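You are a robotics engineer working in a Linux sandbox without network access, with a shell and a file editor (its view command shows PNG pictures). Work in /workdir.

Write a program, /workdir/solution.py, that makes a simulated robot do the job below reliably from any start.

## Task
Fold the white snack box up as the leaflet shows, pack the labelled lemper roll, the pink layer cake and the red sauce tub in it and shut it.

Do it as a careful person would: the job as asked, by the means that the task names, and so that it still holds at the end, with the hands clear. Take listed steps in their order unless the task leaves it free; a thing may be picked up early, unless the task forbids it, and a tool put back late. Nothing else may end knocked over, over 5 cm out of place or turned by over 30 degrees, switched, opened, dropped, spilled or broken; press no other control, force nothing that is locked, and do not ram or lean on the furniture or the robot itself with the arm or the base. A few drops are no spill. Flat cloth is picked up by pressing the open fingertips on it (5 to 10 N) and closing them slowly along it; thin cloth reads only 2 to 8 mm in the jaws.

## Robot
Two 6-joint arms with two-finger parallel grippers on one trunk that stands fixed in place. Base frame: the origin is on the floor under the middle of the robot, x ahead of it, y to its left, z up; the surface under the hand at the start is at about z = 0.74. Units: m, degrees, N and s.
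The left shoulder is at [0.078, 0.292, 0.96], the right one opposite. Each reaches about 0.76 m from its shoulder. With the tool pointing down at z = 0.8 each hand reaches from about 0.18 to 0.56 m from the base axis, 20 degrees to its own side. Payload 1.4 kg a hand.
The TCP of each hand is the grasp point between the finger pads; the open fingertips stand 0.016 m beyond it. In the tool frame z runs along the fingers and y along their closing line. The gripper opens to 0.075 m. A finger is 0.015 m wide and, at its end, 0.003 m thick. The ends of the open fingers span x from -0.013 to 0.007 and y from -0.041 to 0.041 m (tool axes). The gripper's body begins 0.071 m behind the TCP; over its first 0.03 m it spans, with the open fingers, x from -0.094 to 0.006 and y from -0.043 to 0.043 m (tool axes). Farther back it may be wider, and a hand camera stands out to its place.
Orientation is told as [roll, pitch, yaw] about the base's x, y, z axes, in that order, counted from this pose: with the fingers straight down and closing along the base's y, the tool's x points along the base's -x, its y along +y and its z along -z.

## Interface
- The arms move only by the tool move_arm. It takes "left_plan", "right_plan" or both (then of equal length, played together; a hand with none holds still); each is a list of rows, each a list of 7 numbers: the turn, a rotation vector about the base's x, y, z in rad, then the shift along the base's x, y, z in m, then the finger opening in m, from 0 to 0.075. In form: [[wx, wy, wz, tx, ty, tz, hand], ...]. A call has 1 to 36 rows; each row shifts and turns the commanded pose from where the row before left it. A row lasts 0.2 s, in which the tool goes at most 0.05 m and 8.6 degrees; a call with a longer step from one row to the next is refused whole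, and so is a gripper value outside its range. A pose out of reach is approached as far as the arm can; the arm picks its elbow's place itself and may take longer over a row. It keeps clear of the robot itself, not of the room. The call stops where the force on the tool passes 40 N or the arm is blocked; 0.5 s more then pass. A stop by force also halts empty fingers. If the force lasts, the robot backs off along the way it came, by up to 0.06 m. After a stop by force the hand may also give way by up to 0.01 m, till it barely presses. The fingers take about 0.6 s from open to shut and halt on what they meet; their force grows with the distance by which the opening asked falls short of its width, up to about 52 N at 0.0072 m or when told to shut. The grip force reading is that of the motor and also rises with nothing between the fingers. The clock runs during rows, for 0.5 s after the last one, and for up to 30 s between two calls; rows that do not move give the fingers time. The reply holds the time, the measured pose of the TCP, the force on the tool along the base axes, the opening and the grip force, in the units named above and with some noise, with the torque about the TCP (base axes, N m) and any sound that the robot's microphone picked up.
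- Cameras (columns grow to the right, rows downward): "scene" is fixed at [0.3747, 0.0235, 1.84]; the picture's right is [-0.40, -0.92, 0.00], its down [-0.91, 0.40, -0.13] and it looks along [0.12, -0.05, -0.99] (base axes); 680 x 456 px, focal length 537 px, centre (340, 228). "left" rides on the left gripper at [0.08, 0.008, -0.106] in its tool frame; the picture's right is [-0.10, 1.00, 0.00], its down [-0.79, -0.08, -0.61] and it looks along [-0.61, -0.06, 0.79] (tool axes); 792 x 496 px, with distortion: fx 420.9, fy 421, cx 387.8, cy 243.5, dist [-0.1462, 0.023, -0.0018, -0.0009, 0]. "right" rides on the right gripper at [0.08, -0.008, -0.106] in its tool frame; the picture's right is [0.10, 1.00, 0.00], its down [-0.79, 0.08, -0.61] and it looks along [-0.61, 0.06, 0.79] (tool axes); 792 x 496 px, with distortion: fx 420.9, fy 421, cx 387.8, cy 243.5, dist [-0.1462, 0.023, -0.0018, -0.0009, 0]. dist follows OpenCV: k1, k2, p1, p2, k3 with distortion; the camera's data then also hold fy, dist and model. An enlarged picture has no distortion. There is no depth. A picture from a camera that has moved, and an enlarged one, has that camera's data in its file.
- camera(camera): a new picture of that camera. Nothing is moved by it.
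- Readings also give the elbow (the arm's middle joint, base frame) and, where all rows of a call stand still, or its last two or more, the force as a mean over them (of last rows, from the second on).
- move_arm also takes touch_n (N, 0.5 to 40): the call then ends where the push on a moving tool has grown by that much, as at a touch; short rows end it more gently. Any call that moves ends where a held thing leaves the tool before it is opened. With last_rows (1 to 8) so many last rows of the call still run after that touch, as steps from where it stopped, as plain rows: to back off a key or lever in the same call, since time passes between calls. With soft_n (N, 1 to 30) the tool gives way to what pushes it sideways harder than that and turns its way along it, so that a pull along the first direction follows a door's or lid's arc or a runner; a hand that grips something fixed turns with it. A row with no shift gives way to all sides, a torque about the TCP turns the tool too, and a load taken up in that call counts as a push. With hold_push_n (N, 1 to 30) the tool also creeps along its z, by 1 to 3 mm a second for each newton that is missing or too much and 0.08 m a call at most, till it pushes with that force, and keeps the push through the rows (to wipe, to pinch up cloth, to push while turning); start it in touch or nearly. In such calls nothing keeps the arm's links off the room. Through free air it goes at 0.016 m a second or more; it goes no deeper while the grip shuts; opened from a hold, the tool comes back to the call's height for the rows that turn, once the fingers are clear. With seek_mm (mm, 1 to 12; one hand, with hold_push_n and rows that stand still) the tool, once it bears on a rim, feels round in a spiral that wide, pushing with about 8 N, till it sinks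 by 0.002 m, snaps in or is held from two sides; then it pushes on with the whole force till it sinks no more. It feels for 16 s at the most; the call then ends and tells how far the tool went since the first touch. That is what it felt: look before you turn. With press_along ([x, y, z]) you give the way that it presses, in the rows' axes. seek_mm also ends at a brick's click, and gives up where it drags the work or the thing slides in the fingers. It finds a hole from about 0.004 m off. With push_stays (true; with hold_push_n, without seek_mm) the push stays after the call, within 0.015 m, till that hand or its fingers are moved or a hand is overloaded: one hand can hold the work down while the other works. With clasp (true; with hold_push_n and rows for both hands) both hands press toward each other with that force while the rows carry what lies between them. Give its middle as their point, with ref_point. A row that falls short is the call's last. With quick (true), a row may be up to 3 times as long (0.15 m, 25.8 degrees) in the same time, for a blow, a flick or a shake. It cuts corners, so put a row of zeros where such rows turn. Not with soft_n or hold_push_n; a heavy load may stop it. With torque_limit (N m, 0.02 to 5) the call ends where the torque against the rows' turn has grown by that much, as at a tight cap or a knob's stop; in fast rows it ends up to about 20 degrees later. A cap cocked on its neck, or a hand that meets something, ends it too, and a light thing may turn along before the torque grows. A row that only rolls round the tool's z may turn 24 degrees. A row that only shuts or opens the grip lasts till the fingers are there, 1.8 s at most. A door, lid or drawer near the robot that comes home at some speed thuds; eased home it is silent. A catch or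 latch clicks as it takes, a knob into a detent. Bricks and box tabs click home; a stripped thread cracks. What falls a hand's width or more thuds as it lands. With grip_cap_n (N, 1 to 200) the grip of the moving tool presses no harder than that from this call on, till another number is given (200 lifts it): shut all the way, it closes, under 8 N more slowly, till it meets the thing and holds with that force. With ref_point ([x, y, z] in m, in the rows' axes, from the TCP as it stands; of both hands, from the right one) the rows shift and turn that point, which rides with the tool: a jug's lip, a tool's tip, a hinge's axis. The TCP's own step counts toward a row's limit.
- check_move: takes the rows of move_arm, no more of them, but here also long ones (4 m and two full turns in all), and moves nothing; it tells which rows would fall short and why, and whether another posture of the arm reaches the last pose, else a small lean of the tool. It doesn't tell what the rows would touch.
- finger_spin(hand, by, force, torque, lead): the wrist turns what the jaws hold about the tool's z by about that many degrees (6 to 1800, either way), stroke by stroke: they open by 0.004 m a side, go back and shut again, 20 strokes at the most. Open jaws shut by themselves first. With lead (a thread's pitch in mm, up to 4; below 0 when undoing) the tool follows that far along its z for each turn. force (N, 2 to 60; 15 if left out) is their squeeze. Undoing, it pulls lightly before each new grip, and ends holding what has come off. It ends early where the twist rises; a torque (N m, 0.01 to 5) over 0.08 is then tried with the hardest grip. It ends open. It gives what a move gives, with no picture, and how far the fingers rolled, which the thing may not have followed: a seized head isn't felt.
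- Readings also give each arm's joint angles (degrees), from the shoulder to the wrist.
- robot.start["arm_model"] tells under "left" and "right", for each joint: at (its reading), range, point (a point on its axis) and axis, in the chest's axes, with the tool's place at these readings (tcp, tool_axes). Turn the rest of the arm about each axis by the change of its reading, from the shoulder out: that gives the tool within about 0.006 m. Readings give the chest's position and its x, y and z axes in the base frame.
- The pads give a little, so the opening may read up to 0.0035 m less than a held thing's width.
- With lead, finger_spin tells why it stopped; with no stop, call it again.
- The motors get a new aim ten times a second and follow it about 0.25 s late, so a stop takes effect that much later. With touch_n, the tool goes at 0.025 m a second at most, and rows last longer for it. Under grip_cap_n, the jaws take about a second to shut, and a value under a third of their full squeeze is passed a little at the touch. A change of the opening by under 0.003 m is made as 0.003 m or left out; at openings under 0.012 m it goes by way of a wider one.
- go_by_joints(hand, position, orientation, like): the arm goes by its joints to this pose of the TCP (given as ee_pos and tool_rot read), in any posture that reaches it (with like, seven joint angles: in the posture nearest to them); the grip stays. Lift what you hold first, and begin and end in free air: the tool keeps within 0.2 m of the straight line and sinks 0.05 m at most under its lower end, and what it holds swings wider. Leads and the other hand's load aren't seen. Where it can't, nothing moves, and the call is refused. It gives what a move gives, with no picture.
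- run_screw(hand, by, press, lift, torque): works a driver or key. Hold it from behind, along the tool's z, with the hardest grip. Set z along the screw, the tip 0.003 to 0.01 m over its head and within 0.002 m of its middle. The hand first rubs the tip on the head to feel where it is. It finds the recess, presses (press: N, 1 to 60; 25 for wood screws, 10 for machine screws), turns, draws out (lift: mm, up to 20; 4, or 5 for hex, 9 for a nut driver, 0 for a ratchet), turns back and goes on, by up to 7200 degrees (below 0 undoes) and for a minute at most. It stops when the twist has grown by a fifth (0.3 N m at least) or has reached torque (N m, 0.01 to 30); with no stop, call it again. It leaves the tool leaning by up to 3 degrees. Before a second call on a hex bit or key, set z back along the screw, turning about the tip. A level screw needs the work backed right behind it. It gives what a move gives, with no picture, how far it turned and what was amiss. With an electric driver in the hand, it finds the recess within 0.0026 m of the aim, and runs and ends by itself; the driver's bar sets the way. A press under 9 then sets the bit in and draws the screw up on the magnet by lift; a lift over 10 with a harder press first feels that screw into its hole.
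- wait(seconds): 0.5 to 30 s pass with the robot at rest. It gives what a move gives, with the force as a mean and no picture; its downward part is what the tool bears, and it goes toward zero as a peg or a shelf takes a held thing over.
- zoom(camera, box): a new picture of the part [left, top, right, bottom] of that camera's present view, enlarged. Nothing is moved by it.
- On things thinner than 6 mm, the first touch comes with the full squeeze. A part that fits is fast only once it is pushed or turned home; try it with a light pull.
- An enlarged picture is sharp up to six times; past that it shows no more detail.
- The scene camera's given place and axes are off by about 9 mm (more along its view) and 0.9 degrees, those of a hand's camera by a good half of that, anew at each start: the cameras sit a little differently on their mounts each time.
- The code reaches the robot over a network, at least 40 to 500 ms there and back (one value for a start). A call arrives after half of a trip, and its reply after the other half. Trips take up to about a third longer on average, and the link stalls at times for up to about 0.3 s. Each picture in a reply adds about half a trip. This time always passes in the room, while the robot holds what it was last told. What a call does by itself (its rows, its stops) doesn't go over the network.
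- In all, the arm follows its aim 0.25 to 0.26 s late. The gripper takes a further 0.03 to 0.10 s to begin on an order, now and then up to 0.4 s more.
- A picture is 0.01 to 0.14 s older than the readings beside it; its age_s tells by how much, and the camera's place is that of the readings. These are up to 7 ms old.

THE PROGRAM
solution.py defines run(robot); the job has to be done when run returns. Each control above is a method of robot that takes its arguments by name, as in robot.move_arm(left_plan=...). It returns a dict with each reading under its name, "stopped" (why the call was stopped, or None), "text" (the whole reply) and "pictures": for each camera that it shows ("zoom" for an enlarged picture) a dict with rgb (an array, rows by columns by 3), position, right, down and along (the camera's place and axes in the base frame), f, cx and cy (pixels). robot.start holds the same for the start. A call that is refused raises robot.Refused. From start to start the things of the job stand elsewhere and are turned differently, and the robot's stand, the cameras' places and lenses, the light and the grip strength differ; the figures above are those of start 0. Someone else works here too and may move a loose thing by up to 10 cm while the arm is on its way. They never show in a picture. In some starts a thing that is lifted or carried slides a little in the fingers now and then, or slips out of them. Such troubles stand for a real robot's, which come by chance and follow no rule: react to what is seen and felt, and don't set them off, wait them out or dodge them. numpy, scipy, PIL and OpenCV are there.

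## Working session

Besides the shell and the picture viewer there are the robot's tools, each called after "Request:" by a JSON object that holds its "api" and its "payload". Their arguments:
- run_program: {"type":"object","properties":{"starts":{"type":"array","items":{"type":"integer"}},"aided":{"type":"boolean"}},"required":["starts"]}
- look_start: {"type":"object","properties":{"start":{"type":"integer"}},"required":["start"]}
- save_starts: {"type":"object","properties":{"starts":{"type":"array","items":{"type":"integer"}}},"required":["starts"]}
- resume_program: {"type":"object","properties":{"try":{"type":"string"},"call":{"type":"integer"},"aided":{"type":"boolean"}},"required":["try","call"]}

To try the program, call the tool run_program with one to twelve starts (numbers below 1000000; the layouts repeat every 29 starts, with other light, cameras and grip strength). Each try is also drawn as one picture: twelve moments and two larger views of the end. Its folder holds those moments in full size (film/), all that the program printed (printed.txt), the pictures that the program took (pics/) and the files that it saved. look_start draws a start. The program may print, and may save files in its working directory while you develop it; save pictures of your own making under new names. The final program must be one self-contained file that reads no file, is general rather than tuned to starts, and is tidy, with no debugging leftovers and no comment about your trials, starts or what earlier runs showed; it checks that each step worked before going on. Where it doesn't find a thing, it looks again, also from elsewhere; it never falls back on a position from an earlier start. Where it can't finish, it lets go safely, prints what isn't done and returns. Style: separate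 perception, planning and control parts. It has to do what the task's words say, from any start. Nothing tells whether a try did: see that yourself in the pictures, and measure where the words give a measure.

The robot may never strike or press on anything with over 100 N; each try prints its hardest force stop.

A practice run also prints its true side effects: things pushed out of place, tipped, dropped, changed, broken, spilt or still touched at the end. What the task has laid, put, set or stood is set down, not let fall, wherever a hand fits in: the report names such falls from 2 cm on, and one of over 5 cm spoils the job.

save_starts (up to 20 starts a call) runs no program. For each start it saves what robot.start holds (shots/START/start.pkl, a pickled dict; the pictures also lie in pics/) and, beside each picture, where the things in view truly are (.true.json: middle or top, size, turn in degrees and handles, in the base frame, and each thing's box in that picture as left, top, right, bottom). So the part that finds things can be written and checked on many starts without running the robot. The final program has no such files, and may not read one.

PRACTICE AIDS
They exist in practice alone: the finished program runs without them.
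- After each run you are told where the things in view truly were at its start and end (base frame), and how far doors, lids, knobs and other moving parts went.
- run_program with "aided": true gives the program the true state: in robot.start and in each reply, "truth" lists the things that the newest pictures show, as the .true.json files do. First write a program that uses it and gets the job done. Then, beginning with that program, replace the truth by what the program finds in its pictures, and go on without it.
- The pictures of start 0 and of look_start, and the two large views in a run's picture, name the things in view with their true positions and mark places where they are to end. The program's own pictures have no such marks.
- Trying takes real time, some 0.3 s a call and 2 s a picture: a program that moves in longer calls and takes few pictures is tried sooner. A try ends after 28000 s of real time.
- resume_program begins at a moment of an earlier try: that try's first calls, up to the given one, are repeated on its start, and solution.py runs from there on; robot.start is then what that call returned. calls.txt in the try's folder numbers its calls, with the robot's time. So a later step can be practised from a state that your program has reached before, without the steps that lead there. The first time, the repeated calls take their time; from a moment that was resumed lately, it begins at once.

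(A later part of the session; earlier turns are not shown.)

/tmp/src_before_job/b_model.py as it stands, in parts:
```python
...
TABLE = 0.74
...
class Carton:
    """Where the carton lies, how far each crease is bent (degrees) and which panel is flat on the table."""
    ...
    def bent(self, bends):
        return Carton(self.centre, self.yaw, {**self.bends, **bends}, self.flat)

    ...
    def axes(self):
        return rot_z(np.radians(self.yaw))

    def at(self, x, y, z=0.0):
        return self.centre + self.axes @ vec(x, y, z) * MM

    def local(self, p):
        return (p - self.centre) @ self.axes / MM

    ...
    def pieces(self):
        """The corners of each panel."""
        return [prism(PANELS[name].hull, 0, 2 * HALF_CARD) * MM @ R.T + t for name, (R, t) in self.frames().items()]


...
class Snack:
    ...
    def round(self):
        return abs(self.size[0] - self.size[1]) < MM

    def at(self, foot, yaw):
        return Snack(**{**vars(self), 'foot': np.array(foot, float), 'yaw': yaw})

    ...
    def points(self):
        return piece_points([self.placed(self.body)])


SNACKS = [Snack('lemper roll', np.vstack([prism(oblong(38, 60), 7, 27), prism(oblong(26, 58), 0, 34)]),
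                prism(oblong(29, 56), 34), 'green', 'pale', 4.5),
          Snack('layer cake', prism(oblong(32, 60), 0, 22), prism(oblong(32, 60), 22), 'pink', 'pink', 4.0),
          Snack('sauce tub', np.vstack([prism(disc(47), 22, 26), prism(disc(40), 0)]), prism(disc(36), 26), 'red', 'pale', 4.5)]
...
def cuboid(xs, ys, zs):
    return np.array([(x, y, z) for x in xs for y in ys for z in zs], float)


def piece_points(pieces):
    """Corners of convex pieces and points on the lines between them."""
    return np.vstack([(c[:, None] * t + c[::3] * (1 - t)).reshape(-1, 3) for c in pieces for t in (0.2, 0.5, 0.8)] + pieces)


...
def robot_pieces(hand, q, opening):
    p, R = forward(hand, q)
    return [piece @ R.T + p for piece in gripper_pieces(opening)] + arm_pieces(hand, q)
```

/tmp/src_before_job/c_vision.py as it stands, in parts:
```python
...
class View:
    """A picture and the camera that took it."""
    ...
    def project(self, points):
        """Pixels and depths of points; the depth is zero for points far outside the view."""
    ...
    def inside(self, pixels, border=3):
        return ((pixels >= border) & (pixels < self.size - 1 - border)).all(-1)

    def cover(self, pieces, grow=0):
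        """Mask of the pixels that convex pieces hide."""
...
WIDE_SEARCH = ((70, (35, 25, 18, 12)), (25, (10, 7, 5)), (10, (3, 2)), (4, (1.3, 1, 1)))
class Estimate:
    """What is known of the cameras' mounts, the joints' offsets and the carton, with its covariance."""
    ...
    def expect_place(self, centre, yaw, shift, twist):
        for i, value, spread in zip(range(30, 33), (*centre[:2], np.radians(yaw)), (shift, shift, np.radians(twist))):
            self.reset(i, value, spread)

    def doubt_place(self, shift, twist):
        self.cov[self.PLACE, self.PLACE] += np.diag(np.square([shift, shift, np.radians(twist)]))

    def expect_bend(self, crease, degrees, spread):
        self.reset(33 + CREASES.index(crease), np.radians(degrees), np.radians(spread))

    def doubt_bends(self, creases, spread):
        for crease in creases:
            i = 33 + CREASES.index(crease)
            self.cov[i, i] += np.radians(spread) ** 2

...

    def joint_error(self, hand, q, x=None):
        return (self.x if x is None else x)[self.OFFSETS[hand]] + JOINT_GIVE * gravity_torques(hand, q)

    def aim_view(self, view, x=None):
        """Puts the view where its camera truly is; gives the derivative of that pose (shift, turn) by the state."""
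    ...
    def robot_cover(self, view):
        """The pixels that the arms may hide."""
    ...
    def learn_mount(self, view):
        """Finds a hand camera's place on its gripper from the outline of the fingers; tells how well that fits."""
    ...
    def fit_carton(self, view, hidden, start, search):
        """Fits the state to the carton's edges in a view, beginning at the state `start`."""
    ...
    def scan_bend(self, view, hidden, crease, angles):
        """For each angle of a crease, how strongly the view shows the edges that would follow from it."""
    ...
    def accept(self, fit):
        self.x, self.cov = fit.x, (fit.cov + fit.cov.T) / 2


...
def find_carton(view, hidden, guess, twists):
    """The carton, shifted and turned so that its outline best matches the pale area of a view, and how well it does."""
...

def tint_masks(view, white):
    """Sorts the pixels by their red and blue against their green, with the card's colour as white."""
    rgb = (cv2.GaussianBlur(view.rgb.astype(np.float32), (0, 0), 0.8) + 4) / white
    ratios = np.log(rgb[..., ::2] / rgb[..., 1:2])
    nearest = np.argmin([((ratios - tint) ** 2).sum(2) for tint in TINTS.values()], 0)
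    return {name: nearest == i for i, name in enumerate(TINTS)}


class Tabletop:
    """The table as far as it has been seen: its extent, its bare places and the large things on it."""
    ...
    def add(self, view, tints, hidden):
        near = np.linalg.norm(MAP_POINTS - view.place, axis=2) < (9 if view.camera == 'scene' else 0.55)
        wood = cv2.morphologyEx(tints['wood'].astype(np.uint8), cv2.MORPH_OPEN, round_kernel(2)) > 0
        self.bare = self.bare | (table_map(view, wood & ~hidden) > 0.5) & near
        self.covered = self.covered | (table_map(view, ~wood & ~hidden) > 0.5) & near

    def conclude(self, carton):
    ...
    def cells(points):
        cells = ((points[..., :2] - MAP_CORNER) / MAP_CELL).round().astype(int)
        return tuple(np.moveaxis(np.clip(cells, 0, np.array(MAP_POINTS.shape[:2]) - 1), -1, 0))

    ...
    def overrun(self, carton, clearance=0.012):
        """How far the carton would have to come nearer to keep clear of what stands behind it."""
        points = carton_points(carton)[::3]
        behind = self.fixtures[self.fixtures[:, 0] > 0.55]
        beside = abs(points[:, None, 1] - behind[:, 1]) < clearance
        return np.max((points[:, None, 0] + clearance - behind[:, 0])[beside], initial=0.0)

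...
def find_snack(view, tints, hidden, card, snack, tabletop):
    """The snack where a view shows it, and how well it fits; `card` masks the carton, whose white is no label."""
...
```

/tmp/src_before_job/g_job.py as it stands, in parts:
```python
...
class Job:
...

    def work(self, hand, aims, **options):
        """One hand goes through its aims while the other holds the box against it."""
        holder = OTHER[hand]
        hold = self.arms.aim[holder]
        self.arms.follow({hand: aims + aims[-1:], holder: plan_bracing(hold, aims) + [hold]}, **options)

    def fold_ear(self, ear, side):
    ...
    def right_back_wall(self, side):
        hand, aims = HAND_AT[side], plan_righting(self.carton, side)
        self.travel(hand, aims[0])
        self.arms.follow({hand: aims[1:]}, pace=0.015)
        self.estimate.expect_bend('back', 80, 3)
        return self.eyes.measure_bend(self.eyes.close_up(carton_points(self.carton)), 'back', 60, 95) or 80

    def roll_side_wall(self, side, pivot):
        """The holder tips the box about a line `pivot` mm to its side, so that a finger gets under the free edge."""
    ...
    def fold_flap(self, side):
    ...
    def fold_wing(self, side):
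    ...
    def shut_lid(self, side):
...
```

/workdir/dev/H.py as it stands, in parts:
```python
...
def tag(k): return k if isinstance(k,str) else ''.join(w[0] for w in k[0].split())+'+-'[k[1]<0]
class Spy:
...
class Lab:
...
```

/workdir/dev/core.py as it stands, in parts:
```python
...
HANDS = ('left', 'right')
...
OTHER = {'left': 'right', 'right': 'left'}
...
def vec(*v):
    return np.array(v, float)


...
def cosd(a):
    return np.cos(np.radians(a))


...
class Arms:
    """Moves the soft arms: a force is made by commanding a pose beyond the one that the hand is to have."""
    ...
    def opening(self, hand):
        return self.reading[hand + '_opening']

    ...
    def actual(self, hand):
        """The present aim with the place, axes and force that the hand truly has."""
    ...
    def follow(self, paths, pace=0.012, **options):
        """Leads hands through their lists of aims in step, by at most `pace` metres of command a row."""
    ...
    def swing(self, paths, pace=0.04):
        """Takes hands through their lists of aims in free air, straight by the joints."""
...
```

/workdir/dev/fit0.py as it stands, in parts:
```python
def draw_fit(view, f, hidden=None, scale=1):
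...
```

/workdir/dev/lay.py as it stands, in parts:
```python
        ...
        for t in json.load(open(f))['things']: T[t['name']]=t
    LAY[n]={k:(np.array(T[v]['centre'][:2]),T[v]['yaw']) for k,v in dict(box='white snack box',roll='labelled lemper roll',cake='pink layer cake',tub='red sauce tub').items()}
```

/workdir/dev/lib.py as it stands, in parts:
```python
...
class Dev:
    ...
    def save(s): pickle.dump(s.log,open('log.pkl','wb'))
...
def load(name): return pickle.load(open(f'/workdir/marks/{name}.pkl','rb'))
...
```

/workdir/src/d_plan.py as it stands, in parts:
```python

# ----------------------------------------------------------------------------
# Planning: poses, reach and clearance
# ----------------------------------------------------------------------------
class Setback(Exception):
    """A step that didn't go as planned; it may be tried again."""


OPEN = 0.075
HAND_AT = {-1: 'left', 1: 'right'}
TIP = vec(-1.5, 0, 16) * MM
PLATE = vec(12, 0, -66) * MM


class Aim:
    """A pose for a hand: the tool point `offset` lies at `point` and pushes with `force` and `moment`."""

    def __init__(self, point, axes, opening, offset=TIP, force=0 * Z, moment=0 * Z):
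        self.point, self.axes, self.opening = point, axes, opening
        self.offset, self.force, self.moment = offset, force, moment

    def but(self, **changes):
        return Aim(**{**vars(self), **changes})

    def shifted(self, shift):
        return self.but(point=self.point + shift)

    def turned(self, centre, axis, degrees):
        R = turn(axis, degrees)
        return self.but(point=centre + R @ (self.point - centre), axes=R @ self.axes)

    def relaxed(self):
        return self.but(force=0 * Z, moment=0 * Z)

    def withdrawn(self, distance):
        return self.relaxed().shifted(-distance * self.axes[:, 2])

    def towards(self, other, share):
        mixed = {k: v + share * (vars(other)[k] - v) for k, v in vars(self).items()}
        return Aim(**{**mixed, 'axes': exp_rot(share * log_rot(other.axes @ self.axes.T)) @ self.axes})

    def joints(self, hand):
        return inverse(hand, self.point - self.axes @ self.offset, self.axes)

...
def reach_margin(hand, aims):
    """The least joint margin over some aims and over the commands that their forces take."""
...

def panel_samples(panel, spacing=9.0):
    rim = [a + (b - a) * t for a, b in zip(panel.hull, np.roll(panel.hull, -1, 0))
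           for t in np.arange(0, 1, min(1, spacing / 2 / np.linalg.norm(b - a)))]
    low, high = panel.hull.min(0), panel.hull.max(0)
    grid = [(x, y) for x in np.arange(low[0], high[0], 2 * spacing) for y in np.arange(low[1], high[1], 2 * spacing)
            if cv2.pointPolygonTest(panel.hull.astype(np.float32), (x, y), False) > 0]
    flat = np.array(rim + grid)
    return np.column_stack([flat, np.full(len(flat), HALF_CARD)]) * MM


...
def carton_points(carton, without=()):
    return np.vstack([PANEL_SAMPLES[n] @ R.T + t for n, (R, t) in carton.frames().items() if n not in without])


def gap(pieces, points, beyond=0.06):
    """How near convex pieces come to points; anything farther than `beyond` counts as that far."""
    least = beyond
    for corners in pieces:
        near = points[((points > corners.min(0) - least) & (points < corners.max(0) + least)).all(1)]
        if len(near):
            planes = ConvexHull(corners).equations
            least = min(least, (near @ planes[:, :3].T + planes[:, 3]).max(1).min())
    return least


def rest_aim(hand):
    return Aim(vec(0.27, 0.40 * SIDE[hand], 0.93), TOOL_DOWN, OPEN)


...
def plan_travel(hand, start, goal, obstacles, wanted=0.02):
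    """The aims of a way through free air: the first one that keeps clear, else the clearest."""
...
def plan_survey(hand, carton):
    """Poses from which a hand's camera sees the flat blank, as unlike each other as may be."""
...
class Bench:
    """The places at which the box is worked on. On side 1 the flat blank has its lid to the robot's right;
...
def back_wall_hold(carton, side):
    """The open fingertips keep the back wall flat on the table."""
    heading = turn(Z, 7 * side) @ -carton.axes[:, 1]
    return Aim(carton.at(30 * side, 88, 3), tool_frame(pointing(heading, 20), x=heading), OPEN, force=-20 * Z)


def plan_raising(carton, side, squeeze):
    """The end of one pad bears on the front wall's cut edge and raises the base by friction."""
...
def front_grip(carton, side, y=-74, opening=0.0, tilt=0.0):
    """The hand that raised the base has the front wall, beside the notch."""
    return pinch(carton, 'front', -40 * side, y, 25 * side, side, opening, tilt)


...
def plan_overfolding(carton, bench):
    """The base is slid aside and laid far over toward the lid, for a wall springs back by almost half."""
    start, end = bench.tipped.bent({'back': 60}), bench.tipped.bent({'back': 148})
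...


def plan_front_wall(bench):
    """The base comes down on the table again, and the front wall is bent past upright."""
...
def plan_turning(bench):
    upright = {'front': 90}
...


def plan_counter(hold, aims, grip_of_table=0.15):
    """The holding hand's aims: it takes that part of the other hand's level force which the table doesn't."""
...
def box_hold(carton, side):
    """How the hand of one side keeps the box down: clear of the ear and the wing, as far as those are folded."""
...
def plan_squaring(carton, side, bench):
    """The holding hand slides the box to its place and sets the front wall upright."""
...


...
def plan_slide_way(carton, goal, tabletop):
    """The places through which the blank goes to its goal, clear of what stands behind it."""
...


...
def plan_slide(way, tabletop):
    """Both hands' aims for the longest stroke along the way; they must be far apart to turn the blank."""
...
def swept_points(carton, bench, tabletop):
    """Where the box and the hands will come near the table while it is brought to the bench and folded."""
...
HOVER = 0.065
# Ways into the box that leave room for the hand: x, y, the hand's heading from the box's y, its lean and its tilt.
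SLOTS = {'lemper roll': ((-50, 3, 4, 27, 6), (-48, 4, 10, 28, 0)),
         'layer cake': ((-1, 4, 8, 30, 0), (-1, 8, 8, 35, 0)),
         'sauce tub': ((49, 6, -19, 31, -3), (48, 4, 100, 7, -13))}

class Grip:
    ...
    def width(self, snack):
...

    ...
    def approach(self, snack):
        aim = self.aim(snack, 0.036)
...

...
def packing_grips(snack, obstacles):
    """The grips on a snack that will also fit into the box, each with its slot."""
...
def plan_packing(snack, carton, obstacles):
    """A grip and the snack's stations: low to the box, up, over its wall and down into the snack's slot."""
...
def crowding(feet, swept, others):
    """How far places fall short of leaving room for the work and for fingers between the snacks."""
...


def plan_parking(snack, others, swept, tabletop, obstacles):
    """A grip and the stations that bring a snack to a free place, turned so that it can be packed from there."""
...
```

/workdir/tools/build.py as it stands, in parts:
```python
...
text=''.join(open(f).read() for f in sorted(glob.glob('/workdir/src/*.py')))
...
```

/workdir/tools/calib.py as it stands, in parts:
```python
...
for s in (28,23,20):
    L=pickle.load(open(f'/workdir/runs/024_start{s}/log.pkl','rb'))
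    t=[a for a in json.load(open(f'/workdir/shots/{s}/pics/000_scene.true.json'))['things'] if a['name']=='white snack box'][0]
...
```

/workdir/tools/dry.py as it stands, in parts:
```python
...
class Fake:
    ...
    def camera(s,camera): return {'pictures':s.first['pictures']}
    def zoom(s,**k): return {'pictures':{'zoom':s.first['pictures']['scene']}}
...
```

```bash
cd /workdir && cat > src/f_senses.py <<'EOF'


# ----------------------------------------------------------------------------
# Looking
# ----------------------------------------------------------------------------
NEAR_SEARCH = WIDE_SEARCH[1:]
FINE_SEARCH = ((8, (4, 3, 2)), WIDE_SEARCH[-1])


class Eyes:
    """Takes pictures and feeds them to the estimate."""

    def __init__(self, robot, arms):
        self.robot, self.arms, self.estimate = robot, arms, arms.estimate
        self.scene = self.wrap(robot.start['pictures']['scene'], 'scene')
        self.white, self.tabletop = {}, Tabletop()

    def wrap(self, picture, camera):
        view = View(picture, camera, {h: self.arms.joints(h) for h in HANDS}, {h: self.arms.opening(h) for h in HANDS})
        self.estimate.aim_view(view)
        return view

    def view(self, camera):
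        return self.wrap(self.robot.camera(camera=camera)['pictures'][camera], camera)

    def close_up(self, points):
        """An enlarged picture from the scene camera that takes in the points."""
        self.estimate.aim_view(self.scene)
        pixels, size = self.scene.project(points)[0], self.scene.size
        half = size * np.clip(((np.ptp(pixels, axis=0) + 24) / size).max(), 0.17, 1.0) / 2
        middle = np.clip((pixels.min(0) + pixels.max(0)) / 2, half, size - half)
        box = [int(v) for v in (*(middle - half), *(middle + half))]
        return self.wrap(self.robot.zoom(camera='scene', box=box)['pictures']['zoom'], 'scene')

    def box_view(self):
        return self.close_up(carton_points(self.estimate.carton()))

    def refine(self, view, search=NEAR_SEARCH, least=0.55):
        hidden = self.estimate.robot_cover(view)
        fit = self.estimate.fit_carton(view, hidden, self.estimate.x, search)
        if fit is None or fit.score < least:
            return None
        self.estimate.accept(fit)
        if view.camera not in self.white and fit.weight.sum() > 40:
            self.white[view.camera] = card_colour(view, hidden, self.estimate.carton())
        return fit

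    def search_box(self, view, twists, least=0.55):
        """Looks for the box all over a view, turned by any of the twists."""
        found, score = find_carton(view, self.estimate.robot_cover(view), self.estimate.carton(), twists)
        if score < 0.25:
            return None
        known = self.estimate.x.copy(), self.estimate.cov.copy()
        self.estimate.expect_place(found.centre, found.yaw, 0.02, 4)
        fit = self.refine(view, FINE_SEARCH if view.camera == 'scene' else WIDE_SEARCH, least)
        if fit is None:
            self.estimate.x, self.estimate.cov = known
        return fit

    def measure_bend(self, view, crease, low, high):
        """Finds a crease's angle within a range; None where the view doesn't show it."""
        angles = np.arange(low, high + 0.1, 1.0)
        evidence = self.estimate.scan_bend(view, self.estimate.robot_cover(view), crease, angles)
        if evidence.max() < 2:
            return None
        self.estimate.expect_bend(crease, angles[evidence.argmax()], 3)
        self.refine(view, least=0.45)
        return self.estimate.carton().bends[crease]

    def tints(self, view):
        return tint_masks(view, self.white.get(view.camera, self.white['scene']))

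    def map_table(self, views):
        for view in views:
            hidden = self.estimate.robot_cover(view)
            self.tabletop.add(view, self.tints(view), hidden)
        self.tabletop.conclude(self.estimate.carton())

    def spot(self, view, snack):
        """A snack as a view shows it, and how well it fits."""
        hidden = self.estimate.robot_cover(view)
        card = view.cover(self.estimate.carton().pieces(), 2)
        return find_snack(view, self.tints(view), hidden, card, snack, self.tabletop)
EOF
python3 - <<'EOF'
p='/workdir/src/c_vision.py'; s=open(p).read()
s=s.replace('''def tint_masks(view, white):''','''def card_colour(view, hidden, carton):
    pixels, depth = view.project(carton_points(carton))
    columns, rows = pixels[view.inside(pixels) & (depth > 0)].round().astype(int).T
    return np.median(view.rgb[rows, columns][~hidden[rows, columns]], 0) + 4


def tint_masks(view, white):''')
open(p,'w').write(s)
p='/workdir/src/d_plan.py'; s=open(p).read()
old=s[s.index("def panel_samples"):s.index("def gap(")]
s=s.replace(old,'')
open(p,'w').write(s)
p='/workdir/src/b_model.py'; t=open(p).read()
t=t.replace('''# ----------------------------------------------------------------------------
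# The snacks.''',old+'''# ----------------------------------------------------------------------------
# The snacks.''')
open(p,'w').write(t)
EOF
python3 - <<'EOF'
p='/workdir/src/g_job.py'; s=open(p).read()
head='''

# ----------------------------------------------------------------------------
# The job
# ----------------------------------------------------------------------------
class Job:
    def __init__(self, robot):
        self.robot, self.estimate = robot, Estimate()
        self.arms = Arms(robot, self.estimate)
        self.eyes = Eyes(robot, self.arms)
        self.tabletop, self.bench = self.eyes.tabletop, None
        self.loose, self.holding = {}, set()

    @property
    def carton(self):
        return self.estimate.carton()

    def note(self, text):
        pass

    def persist(self, step, *args, tries=3):
        """Does a step, and after a setback does it again with the hands cleared."""
        for left in reversed(range(tries)):
            try:
                return step(*args)
            except Setback as setback:
                if not left:
                    raise
                print('Trying again: %s' % setback)
                self.clear_hands()

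    # Moving the hands

    def obstacles(self, but=None):
        snacks = [snack.points() for name, snack in self.loose.items() if name != but]
        return np.vstack([carton_points(self.carton, ('base',)), self.tabletop.obstacles()] + snacks)

    def travel(self, hand, goal):
        arms, other = self.arms, OTHER[hand]
        obstacles = np.vstack([self.obstacles(), piece_points(robot_pieces(other, arms.joints(other), arms.opening(other)))])
        arms.swing({hand: plan_travel(hand, arms.aim[hand], goal, obstacles)})

    def retire(self, *hands, to=rest_aim):
        for hand in hands:
            if np.linalg.norm(self.arms.aim[hand].point - to(hand).point) > 0.005:
                self.travel(hand, to(hand))

    def wait(self, seconds):
        self.arms.reading = self.robot.wait(seconds=seconds)

    def let_up(self, *hands, back=0.03):
        aims = {hand: self.arms.aim[hand] for hand in hands}
        self.arms.follow({hand: [aim.relaxed(), aim.withdrawn(back)] for hand, aim in aims.items()}, pace=0.02)

    def take(self, hand, grip, opening, back, force=25):
        """Comes in along the fingers and shuts them on card."""
        self.travel(hand, grip.but(opening=opening).withdrawn(back))
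        self.arms.follow({hand: [grip.relaxed().but(opening=opening)]}, pace=0.02)
        self.shut_on_card(hand, [grip.relaxed(), grip], force)

    def shut_on_card(self, hand, aims, force=25):
        self.arms.follow({hand: aims}, grip_cap_n=force)
        if self.arms.opening(hand) < 0.0012:
            raise Setback('the %s hand missed the card' % hand)

    def let_go(self, hand, opening=0.02, back=0.08):
        aim = self.arms.aim[hand].relaxed()
        self.holding.discard(hand)
        self.arms.follow({hand: [aim] + [aim.but(opening=opening)] * 3 + [aim.but(opening=opening).withdrawn(back)]}, pace=0.02)

    def clear_hands(self):
        """Both hands stop pushing, open, draw back from where they truly are and go to rest."""
        for hand in sorted(HANDS, key=lambda hand: hand in self.holding):
            now = self.arms.actual(hand).relaxed()
            if np.linalg.norm(now.point - rest_aim(hand).point) > 0.03:
                now = now.but(opening=min(self.arms.opening(hand) + 0.014, OPEN))
                way = [now] * 4 + [aim for aim in (now.withdrawn(0.04), now.withdrawn(0.09)) if reach_margin(hand, [aim]) > 2]
                self.arms.follow({hand: way}, pace=0.02)
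                self.retire(hand)
        self.holding.clear()

    # Finding things

    def views_from_elsewhere(self, *scene_views):
        """Ever more views of the table, for as long as they are asked for; hands that hold the box stay."""
        free = [hand for hand in HANDS if hand not in self.holding]
        for place in (rest_aim, lookout_aim):
            self.retire(*free, to=place)
            yield from (look() for look in scene_views)
            yield from (self.eyes.view(hand) for hand in free)

    def find_box(self, twists=range(-36, 37, 6), least=0.55):
        for view in self.views_from_elsewhere(lambda: self.eyes.view('scene')):
            if self.eyes.search_box(view, twists, least):
                self.eyes.refine(self.eyes.box_view(), least=least)
                return view
        raise Setback('the box is not to be seen')

    def look_at_box(self, shift=0.006, twist=2, least=0.4):
        self.estimate.doubt_place(shift, twist)
        if not self.eyes.refine(self.eyes.box_view(), least=least):
            self.find_box(least=least)
        self.note('looked')

    def find_snacks(self, snacks):
        """Looks round each snack's last place, then all over the table."""
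        def area(x, y, half):
            return lambda: self.eyes.close_up(vec(x, y, TABLE) + cuboid((-half, half), (-half, half), (0,)))

        areas = [area(*self.loose[snack.name].foot[:2], 0.13) for snack in snacks if snack.name in self.loose]
        best = {snack.name: (None, 0.3) for snack in snacks}
        for view in self.views_from_elsewhere(*areas, *(area(0.46, y, 0.25) for y in (0.22, -0.38, -0.05))):
            for snack in snacks:
                best[snack.name] = max(best[snack.name], self.eyes.spot(view, snack.at(TABLE * Z, 0)), key=lambda pair: pair[1])
            if min(score for _, score in best.values()) > 0.55:
                break
        for name, (snack, _) in best.items():
            if snack is None:
                raise Setback('the %s is not to be seen' % name)
            self.loose[name] = snack
        self.note('snacks %s' % [round(score, 2) for _, score in best.values()])

    def calibrate(self, count):
        """Each hand's camera looks at the flat blank, which shows where the hand truly is."""
        views = []
        for hand in HANDS:
            for aim in plan_survey(hand, self.carton)[:count]:
                self.travel(hand, aim)
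                view = self.eyes.view(hand)
                if self.estimate.mount_spread(hand) > 0.002:
                    self.estimate.learn_mount(view)
                views += [view] if self.eyes.refine(view, WIDE_SEARCH) else []
            self.retire(hand)
        return views

    def survey(self):
        first = [self.eyes.wrap(self.robot.start['pictures'][hand], hand) for hand in HANDS]
        for view in first:
            self.estimate.learn_mount(view)
        self.arms.swing({hand: [rest_aim(hand)] for hand in HANDS})
        views = [self.eyes.scene, self.find_box(range(0, 360, 6))] + self.calibrate(3)
        self.eyes.map_table(views + [self.eyes.view(hand) for hand in HANDS])
        side = 1 if cosd(self.carton.yaw) < 0 else -1
        self.bench = Bench(side, self.tabletop.overrun(Bench(side, 0).flat))
        self.find_snacks(SNACKS)

    # Moving the snacks

    def pick(self, snack, grip):
        """Comes down on a snack in steps, looking again before each, and gives it as it was gripped."""
        hand, arms = grip.hand, self.arms
        self.travel(hand, grip.approach(snack)[0])
        for step, tolerance in ((1, 0.03), (2, 0.012)):
            seen, score = self.eyes.spot(self.eyes.view(hand), snack)
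            twist = 0 if seen is None or snack.round else wrap(seen.yaw - snack.yaw, 180)
            self.note('seen %.2f' % score)
            if score < 0.4 or np.linalg.norm(seen.foot - snack.foot) > tolerance or abs(twist) > 25:
                raise Setback('the %s is not where it was' % snack.name)
            snack = self.loose[snack.name] = snack.at(seen.foot, snack.yaw + twist)
            arms.follow({hand: [grip.approach(snack)[step]]})
        arms.follow({hand: [grip.aim(snack, 0.014)]})
        arms.follow({hand: [grip.aim(snack, -OPEN)] * 5}, grip_cap_n=snack.squeeze)
        self.note('gripped')
        self.check_grip(snack, grip)
        return snack

    def check_grip(self, snack, grip):
        if not -0.009 < self.arms.opening(grip.hand) - grip.width(snack) < 0.012:
            raise Setback('the %s is not in the fingers' % snack.name)

    def carry(self, grip, stations):
        aims = [aim.but(opening=0.0) for _, aim in grip.carry(stations)]
        self.arms.follow({grip.hand: aims}, pace=0.015, holding=True)
        self.check_grip(stations[0], grip)

    def set_down(self, snack, grip):
        hand = grip.hand
        self.arms.follow({hand: [self.arms.aim[hand].but(force=-1.5 * Z)]}, holding=True)
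        self.note('set down')
        self.let_go(hand, self.arms.opening(hand) + 0.009, HOVER)

    def park(self, name):
        """Moves a snack that is in the way, or that could not be packed as it stands."""
        self.find_snacks([self.loose[name]])
        snack, obstacles = self.loose[name], self.obstacles(but=name)
        swept = swept_points(self.carton, self.bench, self.tabletop)
        if crowding(snack.foot, swept, []) < 0.008 and any(packing_grips(snack, obstacles)):
            return
        plan = plan_parking(snack, [s for s in self.loose.values() if s is not snack], swept, self.tabletop, obstacles)
        if plan is None:
            raise Setback('the %s cannot be moved aside' % name)
        grip, stations = plan
        self.carry(grip, [self.pick(snack, grip)] + stations[1:])
        self.set_down(stations[-1], grip)
        self.loose[name] = stations[-1]

    def pack(self, name):
        self.find_snacks([self.loose[name]])
        self.look_at_box()
        snack = self.loose[name]
        plan = plan_packing(snack, self.carton, self.obstacles(but=name))
        if plan is None:
            raise Setback('the %s cannot be brought into the box' % name)
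        grip, stations = plan
        self.carry(grip, [self.pick(snack, grip)] + stations[1:])
        self.set_down(stations[-1], grip)
        del self.loose[name]

    # Bringing the blank to the bench

    def bring_blank(self):
        for _ in range(6):
            self.find_box()
            self.note('blank')
            carton, way = self.carton, plan_slide_way(self.carton, self.bench.flat, self.tabletop)
            if np.linalg.norm(carton.centre - way[-1].centre) < 0.012 and abs(wrap(carton.yaw - way[-1].yaw)) < 4:
                return
            strokes = plan_slide(way, self.tabletop)
            for hand in HANDS:
                self.travel(hand, strokes[hand][0].withdrawn(0.03))
            self.arms.follow({hand: [aims[0].relaxed()] + aims for hand, aims in strokes.items()}, pace=0.015)
            self.note('slid')
            self.let_up(*HANDS)
            end = way[len(strokes['left']) - 1]
            self.estimate.expect_place(end.centre, end.yaw, 0.02, 6)
        raise Setback('the blank does not follow the fingers')

    # Folding

    def tip_base(self, hand, hold):
        """With the back wall held flat, the base is raised and let down again; gives the tilt that it keeps."""
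        side, arms = self.bench.side, self.arms
        push = self.carton.axes[:, 1]
        self.travel(hand, plan_raising(self.carton, side, 9)[0].relaxed().shifted(0.02 * Z - 0.007 * push))
        self.estimate.doubt_place(0.003, 1)
        self.eyes.refine(self.eyes.view(hand))
        aims = plan_raising(self.carton, side, 9)
        arms.follow({hand: [aims[0].shifted(-0.006 * push).but(force=-2.5 * Z), aims[0].but(force=5 * push - 2.3 * Z)]}, pace=0.007)
        self.note('edge')
        arms.follow({hand: aims, OTHER[hand]: plan_counter(hold, aims)})
        self.wait(2)
        self.note('raised')
        off = [aims[-1].relaxed(), aims[-1].relaxed().shifted(-0.09 * push)]
        arms.follow({hand: off, OTHER[hand]: [hold]}, pace=0.02)
        self.estimate.flat = 'back'
        arms.follow({hand: [front_grip(self.carton.bent({'back': 22}), side, -92, 0.05, 23).withdrawn(0.06)]}, pace=0.03)
        tilt = self.eyes.measure_bend(self.eyes.view(hand), 'back', 0, 45)
        self.note('tilt %s' % tilt)
        if tilt is None or tilt < 10:
            raise Setback('the base did not come up')
        return tilt

    def raise_walls(self):
        """Folds the back wall and the front wall, and turns the box with its front toward the robot."""
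        bench, side, arms = self.bench, self.bench.side, self.arms
        hand, holder, hold = HAND_AT[-side], HAND_AT[side], back_wall_hold(self.carton, side)
        self.travel(holder, hold.withdrawn(0.03))
        arms.follow({holder: [hold.relaxed(), hold]})
        tilt = self.tip_base(hand, hold)
        around = front_grip(self.carton, side, -92, 0.05, max(45 - tilt, 0))
        grip = front_grip(self.carton.bent({'back': 45}), side)
        arms.follow({hand: [around.withdrawn(0.04), around, grip.but(opening=0.012)]})
        self.shut_on_card(hand, [grip])
        self.estimate.expect_bend('back', 45, 3)
        self.let_up(holder)
        self.retire(holder)
        self.note('pinched')
        arms.follow({hand: plan_overfolding(self.carton, bench)}, pace=0.02)
        self.wait(15)
        self.note('overfolded')
        arms.follow({hand: plan_front_wall(bench)}, pace=0.02)
        self.wait(10)
        self.note('front bent')
        eased = bench.turned.bent({'front': 76})
        arms.follow({hand: plan_turning(bench) + [front_grip(eased, side)]}, pace=0.02)
        self.note('turned')
        self.let_go(hand, 0.03, 0.11)
        self.estimate.flat = 'base'
        self.estimate.expect_place(eased.centre, eased.yaw, 0.012, 4)
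        self.estimate.expect_bend('front', 68, 5)
        self.estimate.expect_bend('back', 67, 5)
        self.estimate.doubt_bends(['lid'], 2)
        self.retire(hand)
        self.look_at_box()

    def hold_box(self, side):
        """The hand of one side takes the box, from the other hand if that has it."""
        hand = HAND_AT[side]
        if hand not in self.holding:
            hold = box_hold(self.carton, side)
            self.take(hand, hold if self.holding else hold.relaxed(), 0.02 if self.holding else 0.03, 0.07)
            if not self.holding:
                self.arms.follow({hand: plan_squaring(self.carton, side, self.bench)}, pace=0.015)
                self.estimate.expect_place(self.bench.square.centre, self.bench.square.yaw, 0.006, 2)
                self.estimate.expect_bend('front', 89, 2)
            self.holding.add(hand)
        if OTHER[hand] in self.holding:
            self.let_go(OTHER[hand])
        self.look_at_box()

    def fold_ears(self):
        for side in (-self.bench.side, self.bench.side):
            self.hold_box(-side)
            self.fold_ear('back ear', side)
            self.fold_ear('front ear', side)
            self.look_at_box()

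    def roll_side_walls(self):
        side = self.bench.side
        self.right_back_wall(side)
        for side, pivot in ((side, 150), (-side, 98)):
            self.hold_box(-side)
            self.note('clicks %d' % self.roll_side_wall(side, pivot))
            self.holding.add(HAND_AT[side])
        for hand in HANDS:
            self.let_go(hand)
            self.retire(hand)

    def close_box(self):
        self.look_at_box()
        self.hold_box(-1)
        self.fold_flap(1)
        self.look_at_box()
        self.fold_wing(1)
        self.look_at_box()
        self.hold_box(1)
        self.fold_wing(-1)
        self.estimate.doubt_bends(['lid', ('wing', 1), ('wing', -1)], 5)
        self.look_at_box()
        self.shut_lid(-1)
        self.retire(*HANDS)

'''
s=head+s[s.index("    def work(self"):]
open(p,'w').write(s)
p='/workdir/src/c_vision.py'; s=open(p).read()
s=s.replace('''    def joint_error(self''','''    def mount_spread(self, hand):
        return np.sqrt(np.diag(self.cov)[self.MOUNT[hand]][:3].mean())

    def joint_error(self''')
open(p,'w').write(s)
EOF
cat > dev/R.py <<'EOF'
"""stage runner with logging for the whole pipeline"""
import pickle,sys,time,os,traceback,contextlib
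from H import *
STAGES=['survey','park','slide','walls','ears','sides','pack','close']
SN={'lemper roll':'labelled lemper roll','layer cake':'pink layer cake','sauce tub':'red sauce tub'}
class Run:
    def __init__(s,robot,mark=None):
        if mark:
            m=pickle.load(open('/workdir/runs/'+mark+'.pkl','rb')); s.spy=Spy(robot,m['n'],m['start'],m['true'],m['box']); s.spy.things=m['things']; s.J=m['J']
            s.J.robot=s.J.arms.robot=s.J.eyes.robot=s.spy
        else:
            s.spy=Spy(robot); s.J=Job(s.spy)
        s.A,s.E,s.I=s.J.arms,s.J.estimate,s.J.eyes; s.last=dict(s.spy.true); s.k=0; s.hook()
    def hook(s):
        s.J.note=s.note
        def refine(view,*a,**k):
            f=Eyes.refine(s.I,view,*a,**k); s.k+=1
            g=f or s.E.fit_carton(view,s.E.robot_cover(view),s.E.x,a[0] if a else NEAR_SEARCH)
            print('   fit%02d %s %s%s'%(s.k,view.camera,g and '%.2f w%d'%(g.score,g.weight.sum()),'' if f else ' REJECTED')); Image.fromarray(draw_fit(view,g,s.E.robot_cover(view))).save('fit%02d.jpg'%s.k); return f
        s.I.refine=refine
    def mark(s,name):
        J=s.J; J.robot=J.arms.robot=J.eyes.robot=None; del J.note,s.I.refine
        pickle.dump(dict(n=s.spy.n,start=s.spy.start,true=s.spy.true,box=s.spy.box,things=s.spy.things,J=J),open(name+'.pkl','wb'))
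        J.robot=J.arms.robot=J.eyes.robot=s.spy; s.hook(); print('MARK',name,s.spy.n,'t=%.0f'%getattr(s.spy,'time',0))
    def note(s,text):
        Lab.note(s,text); C=s.E.carton()
        if text.startswith(('snacks','seen','gripped','set down')):
            for n,k in s.J.loose.items():
                t=s.spy.things.get(SN[n])
                if t: print('      %s at %s err(%.0f,%.0f,%.0f) z%.0f tilt%s'%(n[-4:],(np.array(t['centre'][:2])*1e3).round().astype(int),*((k.foot-t['centre'])[:2]*1e3),0 if k.round else wrap(k.yaw-t['yaw'],180),(t['centre'][2]-TABLE-k.size[2]/2)*1e3,t.get('tilt')),end='')
            print(' open',[round(s.A.opening(h)*1e3,1) for h in HANDS])
        if text=='looked':
            bad=['%s %.0f/%.0f'%(tag(k),C.bends[k],v) for k,v in s.spy.true.items() if abs(C.bends[k]-v)>4]
            if bad: print('      est/true',', '.join(bad))
    def survey(s): s.J.survey(); print('side',s.J.bench.side,'flat x',s.J.bench.flat.centre[0]); T=s.J.tabletop; m=np.dstack([T.bare*90+(T.extent>0)*60,(T.extent>0)*100,T.covered*80]).astype(np.uint8); m[T.cells(T.fixtures)]=255; Image.fromarray(m[::-1,::-1]).save('map.png')
    def park(s):
        for k in SNACKS: s.J.persist(s.J.park,k.name)
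    def slide(s): s.J.bring_blank(); s.J.calibrate(5); s.J.look_at_box()
    def walls(s): s.J.raise_walls()
    def ears(s): s.J.fold_ears()
    def sides(s): s.J.roll_side_walls()
    def pack(s):
        for k in SNACKS:
            s.J.persist(s.J.pack,k.name); s.I.view('scene'); t=s.spy.things[SN[k.name]]; print('   packed',k.name,Carton(s.spy.box['centre'],s.spy.box['yaw']).local(np.array(t['centre'])) if s.spy.box else '',t.get('tilt'))
    def close(s): s.J.close_box(); s.I.view('scene'); s.note('end')
def main(robot,last='close',mark=None):
    with open('log.txt','w',buffering=1) as f, contextlib.redirect_stdout(f):
        R=Run(robot,mark); first=STAGES.index(mark.split('/')[1])+1 if mark else 0; res='ok'
        for st in STAGES[first:STAGES.index(last)+1]:
            try: getattr(R,st)(); R.mark(st)
            except Exception as e:
                traceback.print_exc(file=f); res='FAILED in %s at call %d: %r'%(st,R.spy.n,e); R.I.view('scene'); R.note('failed'); break
    print(res,'|',R.spy.angles() if res!='ok' else '')
EOF
cat > solution.py <<'EOF'
import sys; sys.path.insert(0,'/workdir/dev')
from R import main
def run(robot): main(robot,'slide')
EOF
python3 tools/build.py && cd /tmp && python3 -c "
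import sys; sys.path.insert(0,'/workdir/dev'); import R"; cd /workdir
```

```text
(no output)
```

Request:
{"api": "run_program", "payload": {"starts": [1,3], "aided": true}}

```text
start 1: the program ran to its end; ended at 207 s after 104 calls; force stops 0; side effects: none; picture: runs/065_start1/film.png
truly, at the start (base frame, m): white snack box middle [0.511, -0.169, 0.741], turned -15.0 degrees; labelled lemper roll middle [0.362, 0.315, 0.757], turned 37.0 degrees; white snack box inside top [0.512, -0.165, 0.743], turned -15.0 degrees; pink layer cake middle [0.5, 0.241, 0.751], turned 10.0 degrees; red sauce tub middle [0.418, -0.35, 0.753], turned 137.0 degrees; white snack box left front ear middle [0.369, -0.227, 0.741], turned to -0.0 degrees (shut 90.0, open 0.0); white snack box left wall top middle [0.35, -0.126, 0.741], turned to 0.0 degrees (shut 90.0, open 0.0); white snack box left inner wall middle [0.316, -0.117, 0.741], turned to 0.0 degrees (shut 90.0, open 0.0); white snack box left outer wall middle [0.384, -0.135, 0.741], turned to 0.0 degrees (shut 90.0, open 0.0); white snack box front wall middle [0.487, -0.26, 0.741], turned to 0.0 degrees (shut 90.0, open 0.0); white snack box left back ear middle [0.417, -0.048, 0.741], turned to 0.0 degrees (shut 90.0, open 0.0); white snack box left lid wing middle [0.452, 0.04, 0.741], turned to 0.0 degrees (shut 90.0, open 0.0); white snack box back wall middle [0.535, -0.078, 0.741], turned to -0.0 degrees (shut 90.0, open 0.0); white snack box right front ear middle [0.605, -0.29, 0.741], turned to -0.0 degrees (shut 90.0, open 0.0); white snack box right outer wall middle [0.637, -0.203, 0.741], turned to 0.0 degrees (shut 90.0, open 0.0); white snack box lid middle [0.559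, 0.011, 0.741], turned to -0.0 degrees (shut 90.0, open 0.0)
truly, at the end (base frame, m): white snack box middle [0.449, -0.014, 0.742], turned -1.0 degrees; labelled lemper roll middle [0.357, 0.354, 0.757], turned 130.0 degrees; white snack box inside top [0.449, -0.01, 0.743], turned -1.0 degrees; pink layer cake middle [0.571, 0.32, 0.751], turned 92.0 degrees; red sauce tub middle [0.391, -0.408, 0.753], turned 31.0 degrees; white snack box front wall middle [0.447, -0.108, 0.742], turned to 0.0 degrees (shut 90.0, open 0.0); white snack box lid middle [0.452, 0.173, 0.741], turned to 0.0 degrees (shut 90.0, open 0.0); white snack box tuck flap middle [0.453, 0.261, 0.742], turned to 0.0 degrees (shut 90.0, open 0.0); white snack box right lid wing middle [0.563, 0.172, 0.742], turned to 0.1 degrees (shut 90.0, open 0.0); white snack box right front ear middle [0.57, -0.109, 0.742], turned to 0.0 degrees (shut 90.0, open 0.0); white snack box back wall middle [0.45, 0.08, 0.742], turned to -0.0 degrees (shut 90.0, open 0.0); white snack box right outer wall middle [0.58, -0.016, 0.742], turned to 0.0 degrees (shut 90.0, open 0.0); white snack box right back ear middle [0.573, 0.077, 0.742], turned to 0.0 degrees (shut 90.0, open 0.0); white snack box left lid wing middle [0.341, 0.175, 0.742], turned to 0.0 degrees (shut 90.0, open 0.0); white snack box right wall top middle [0.616, -0.017, 0.742], turned to -0.0 degrees (shut 90.0, open 0.0); white snack box left front ear middle [0.325, -0.104, 0.742], turned to 0.0 degrees (shut 90.0, open 0.0)
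truly, parts that move: white snack box left front ear turns from 90 (shut) to 0 (open) degrees: -0 at the start, -0 to -0 on the way, 0 at the end; white snack box left wall top turns from 90 (shut) to 0 (open) degrees: 0 at the start, 0 to 0 on the way, -0 at the end; white snack box left inner wall turns from 90 (shut) to 0 (open) degrees: 0 at the start, 0 to 0 on the way, 0 at the end; white snack box left outer wall turns from 90 (shut) to 0 (open) degrees: 0 at the start, 0 to 0 on the way, 0 at the end; white snack box front wall turns from 90 (shut) to 0 (open) degrees: 0 at the start, 0 to 0 on the way, 0 at the end; white snack box left back ear turns from 90 (shut) to 0 (open) degrees: 0 at the start, 0 to 0 on the way, 0 at the end; white snack box left lid wing turns from 90 (shut) to 0 (open) degrees: 0 at the start, 0 to 0 on the way, 0 at the end; white snack box back wall turns from 90 (shut) to 0 (open) degrees: -0 at the start, -0 to -0 on the way, -0 at the end
FAILED in slide at call 103: Setback('the blank does not follow the fingers') |

start 3: the program ran to its end; ended at 88 s after 46 calls; force stops 0; side effects: none; picture: runs/065_start3/film.png
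truly, at the start (base frame, m): white snack box middle [0.321, -0.121, 0.741], turned -111.0 degrees; labelled lemper roll middle [0.46, 0.319, 0.757], turned -119.0 degrees; white snack box inside top [0.325, -0.122, 0.743], turned -111.0 degrees; pink layer cake middle [0.229, 0.192, 0.751], turned -141.0 degrees; red sauce tub middle [0.331, -0.39, 0.753], turned 122.0 degrees; white snack box left inner wall middle [0.395, 0.067, 0.741], turned to 0.0 degrees (shut 90.0, open 0.0); white snack box left front ear middle [0.28, 0.027, 0.741], turned to -0.0 degrees (shut 90.0, open 0.0); white snack box left wall top middle [0.382, 0.034, 0.741], turned to 0.0 degrees (shut 90.0, open 0.0); white snack box left outer wall middle [0.369, 0.001, 0.741], turned to 0.0 degrees (shut 90.0, open 0.0); white snack box right back ear middle [0.363, -0.269, 0.741], turned to 0.0 degrees (shut 90.0, open 0.0); white snack box right outer wall middle [0.273, -0.243, 0.741], turned to 0.0 degrees (shut 90.0, open 0.0); white snack box right wall top middle [0.26, -0.276, 0.741], turned to 0.0 degrees (shut 90.0, open 0.0); white snack box back wall middle [0.409, -0.155, 0.741], turned to -0.0 degrees (shut 90.0, open 0.0); white snack box right inner wall middle [0.247, -0.309, 0.741], turned to 0.0 degrees (shut 90.0, open 0.0); white snack box right lid wing middle [0.455, -0.293, 0.741], turned to 0.0 degrees (shut 90.0, open 0.0); white snack box right front ear middle [0.19, -0.201, 0.741], turned to -0.0 degrees (shut 90.0, open 0.0)
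truly, at the end (base frame, m): white snack box middle [0.321, -0.121, 0.741], turned -111.0 degrees; labelled lemper roll middle [0.371, 0.319, 0.757], turned -57.0 degrees; white snack box inside top [0.325, -0.122, 0.743], turned -111.0 degrees; pink layer cake middle [0.229, 0.192, 0.751], turned -141.0 degrees; red sauce tub middle [0.331, -0.39, 0.753], turned 122.0 degrees; white snack box left front ear middle [0.28, 0.027, 0.741], turned to -0.0 degrees (shut 90.0, open 0.0); white snack box left inner wall middle [0.395, 0.067, 0.741], turned to 0.0 degrees (shut 90.0, open 0.0); white snack box left wall top middle [0.382, 0.034, 0.741], turned to 0.0 degrees (shut 90.0, open 0.0); white snack box left outer wall middle [0.369, 0.001, 0.741], turned to 0.0 degrees (shut 90.0, open 0.0); white snack box right inner wall middle [0.247, -0.309, 0.741], turned to 0.0 degrees (shut 90.0, open 0.0); white snack box right wall top middle [0.26, -0.276, 0.741], turned to 0.0 degrees (shut 90.0, open 0.0); white snack box right back ear middle [0.363, -0.269, 0.741], turned to 0.0 degrees (shut 90.0, open 0.0); white snack box right outer wall middle [0.273, -0.243, 0.741], turned to 0.0 degrees (shut 90.0, open 0.0); white snack box front wall middle [0.234, -0.087, 0.741], turned to 0.0 degrees (shut 90.0, open 0.0); white snack box right lid wing middle [0.455, -0.293, 0.741], turned to 0.0 degrees (shut 90.0, open 0.0); white snack box right front ear middle [0.19, -0.201, 0.741], turned to -0.0 degrees (shut 90.0, open 0.0)
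truly, parts that move: white snack box left inner wall turns from 90 (shut) to 0 (open) degrees: 0 at the start, 0 to 0 on the way, 0 at the end; white snack box left front ear turns from 90 (shut) to 0 (open) degrees: -0 at the start, -0 to -0 on the way, -0 at the end; white snack box left wall top turns from 90 (shut) to 0 (open) degrees: 0 at the start, 0 to 0 on the way, 0 at the end; white snack box left outer wall turns from 90 (shut) to 0 (open) degrees: 0 at the start, 0 to 0 on the way, 0 at the end; white snack box right back ear turns from 90 (shut) to 0 (open) degrees: 0 at the start, 0 to 0 on the way, 0 at the end; white snack box right outer wall turns from 90 (shut) to 0 (open) degrees: 0 at the start, 0 to 0 on the way, 0 at the end; white snack box right wall top turns from 90 (shut) to 0 (open) degrees: 0 at the start, 0 to 0 on the way, 0 at the end; white snack box back wall turns from 90 (shut) to 0 (open) degrees: -0 at the start, -0 to -0 on the way, -0 at the end
FAILED in park at call 45: Setback('the layer cake is not where it was') |
```

```bash
cd /workdir && cut -c1-210 runs/065_start1/log.txt | grep -v '^  File\|^    [a-z]' | head -120
```

```text
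   fit01 scene 0.86 w229
   fit02 scene 0.87 w377
   fit03 left 0.83 w283
   fit04 left 0.86 w218
   fit05 left 0.85 w270
   fit06 right 0.86 w312
   fit07 right 0.85 w312
   fit08 right 0.86 w211
#21 snacks [np.float64(0.73), np.float64(0.78), np.float64(0.91)] box d(-10,-9,-1) | 
      roll at [362 315] err(3,3,4) z0 tilt0      cake at [500 241] err(6,6,5) z0 tilt0       tub at [ 418 -350] err(16,5,0) z0 tilt0 open [75.0, 75.0]
side -1 flat x 0.45
MARK survey 21 t=32
#22 snacks [np.float64(0.75)] box d(-10,-9,-1) | 
      roll at [362 315] err(3,2,4) z0 tilt0      cake at [500 241] err(6,6,5) z0 tilt0       tub at [ 418 -350] err(16,5,0) z0 tilt0 open [75.0, 75.0]
#24 seen 0.84 box d(-10,-9,-1) | 
      roll at [362 315] err(3,2,4) z0 tilt0      cake at [500 241] err(6,6,5) z0 tilt0       tub at [ 418 -350] err(16,5,0) z0 tilt0 open [75.0, 75.0]
#26 seen 0.86 box d(-10,-9,-1) | 
      roll at [362 315] err(6,6,1) z0 tilt0      cake at [500 241] err(6,6,5) z0 tilt0       tub at [ 418 -350] err(16,5,0) z0 tilt0 open [75.0, 75.0]
#29 gripped box d(-10,-9,-1) | 
      roll at [362 315] err(7,5,1) z0 tilt0      cake at [500 241] err(6,6,5) z0 tilt0       tub at [ 418 -350] err(16,5,0) z0 tilt0 open [31.1, 75.0]
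#31 set down box d(-10,-9,-1) | 
      roll at [357 354] err(12,-34,87) z1 tilt1      cake at [500 241] err(6,6,5) z0 tilt0       tub at [ 418 -350] err(16,5,0) z0 tilt0 open [31.1, 75.0]
#34 snacks [np.float64(0.82)] box d(-10,-9,-1) | 
      roll at [357 354] err(7,10,2) z0 tilt0      cake at [500 241] err(4,5,0) z0 tilt0       tub at [ 418 -350] err(16,5,0) z0 tilt0 open [75.0, 75.0]
#36 seen 0.84 box d(-10,-9,-1) | 
      roll at [357 354] err(7,10,2) z0 tilt0      cake at [500 241] err(4,5,0) z0 tilt0       tub at [ 418 -350] err(16,5,0) z0 tilt0 open [69.0, 75.0]
#38 seen 0.80 box d(-10,-9,-1) | 
      roll at [357 354] err(7,10,2) z0 tilt0      cake at [500 241] err(6,7,0) z0 tilt0       tub at [ 418 -350] err(16,5,0) z0 tilt0 open [69.0, 75.0]
#41 gripped box d(-10,-9,-1) | 
      roll at [357 354] err(7,10,2) z0 tilt0      cake at [501 241] err(5,7,1) z0 tilt0       tub at [ 418 -350] err(16,5,0) z0 tilt0 open [26.7, 75.0]
#43 set down box d(-10,-9,-1) | 
      roll at [357 354] err(7,10,2) z0 tilt0      cake at [571 321] err(-65,-73,-82) z0 tilt1       tub at [ 418 -350] err(16,5,0) z0 tilt0 open [26.7, 75.0]
#46 snacks [np.float64(0.89)] box d(-10,-9,-1) | 
      roll at [357 354] err(7,10,2) z0 tilt0      cake at [571 320] err(1,12,2) z0 tilt0       tub at [ 418 -350] err(16,5,0) z0 tilt0 open [74.6, 75.0]
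#48 seen 0.87 r(-39,-216,79)F(0,0,-0)o75 box d(-10,-9,-1) | 
      roll at [357 354] err(7,10,2) z0 tilt0      cake at [571 320] err(1,12,2) z0 tilt0       tub at [ 418 -350] err(16,5,0) z0 tilt0 open [74.6, 75.0]
#50 seen 0.84 r(-40,-206,50)F(0,0,-1)o75 box d(-10,-9,-1) | 
      roll at [357 354] err(7,10,2) z0 tilt0      cake at [571 320] err(1,12,2) z0 tilt0       tub at [ 418 -350] err(17,8,0) z0 tilt0 open [74.6, 75.0]
#53 gripped r(-44,-196,17)F(0,0,-0)o46 box d(-10,-9,-1) | 
      roll at [357 354] err(7,10,2) z0 tilt0      cake at [571 320] err(1,12,2) z0 tilt0       tub at [ 416 -350] err(19,9,0) z0 tilt0 open [74.6, 45.7]
#55 set down r(-52,-260,16)F(0,-0,-2)o46 box d(-10,-9,-1) | 
      roll at [357 354] err(7,10,2) z0 tilt0      cake at [571 320] err(1,12,2) z0 tilt0       tub at [ 390 -408] err(45,67,0) z0 tilt0 open [74.6, 45.7]
MARK park 56 t=97
   fit09 scene 0.86 w229
   fit10 scene 0.87 w377
#59 blank box d(-10,-9,-1) | 
#62 slid r(-20,45,7)F(-1,3,-7)o0 box d(-78,92,11) | 
   fit11 scene 0.82 w240
   fit12 scene 0.83 w379
#67 blank box d(-10,-6,-1) | 
#70 slid l(36,258,4)F(-2,2,-5)o0 r(41,-65,7)F(-1,3,-7)o0 box d(-23,18,0) | 
   fit13 scene 0.82 w243
   fit14 scene 0.82 w378
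#75 blank box d(-9,-5,-2) | 
#78 slid l(54,234,4)F(-1,2,-6)o0 r(52,-92,7)F(-1,3,-7)o0 box d(-14,3,-1) | 
   fit15 scene 0.82 w239
   fit16 scene 0.82 w373
#83 blank box d(-9,-5,-1) | 
#86 slid l(59,227,4)F(-2,1,-6)o0 r(53,-97,7)F(-1,2,-7)o1 box d(-11,-2,-1) | 
   fit17 scene 0.82 w239
   fit18 scene 0.82 w370
#91 blank box d(-10,-5,-1) | 
#94 slid l(61,221,4)F(-1,2,-6)o0 r(57,-98,8)F(-1,2,-7)o0 box d(-10,-5,-1) | 
   fit19 scene 0.82 w238
   fit20 scene 0.82 w370
#99 blank box d(-10,-5,-1) | 
#102 slid l(60,219,4)F(-1,2,-6)o0 r(56,-102,7)F(-1,2,-7)o0 box d(-10,-4,-1) | 
Traceback (most recent call last):
core.Setback: the blank does not follow the fingers
#104 failed l(57,216,31)F(0,0,0)o0 r(55,-111,28)F(-1,1,1)o0 box d(-1,-14,-1) | 
```

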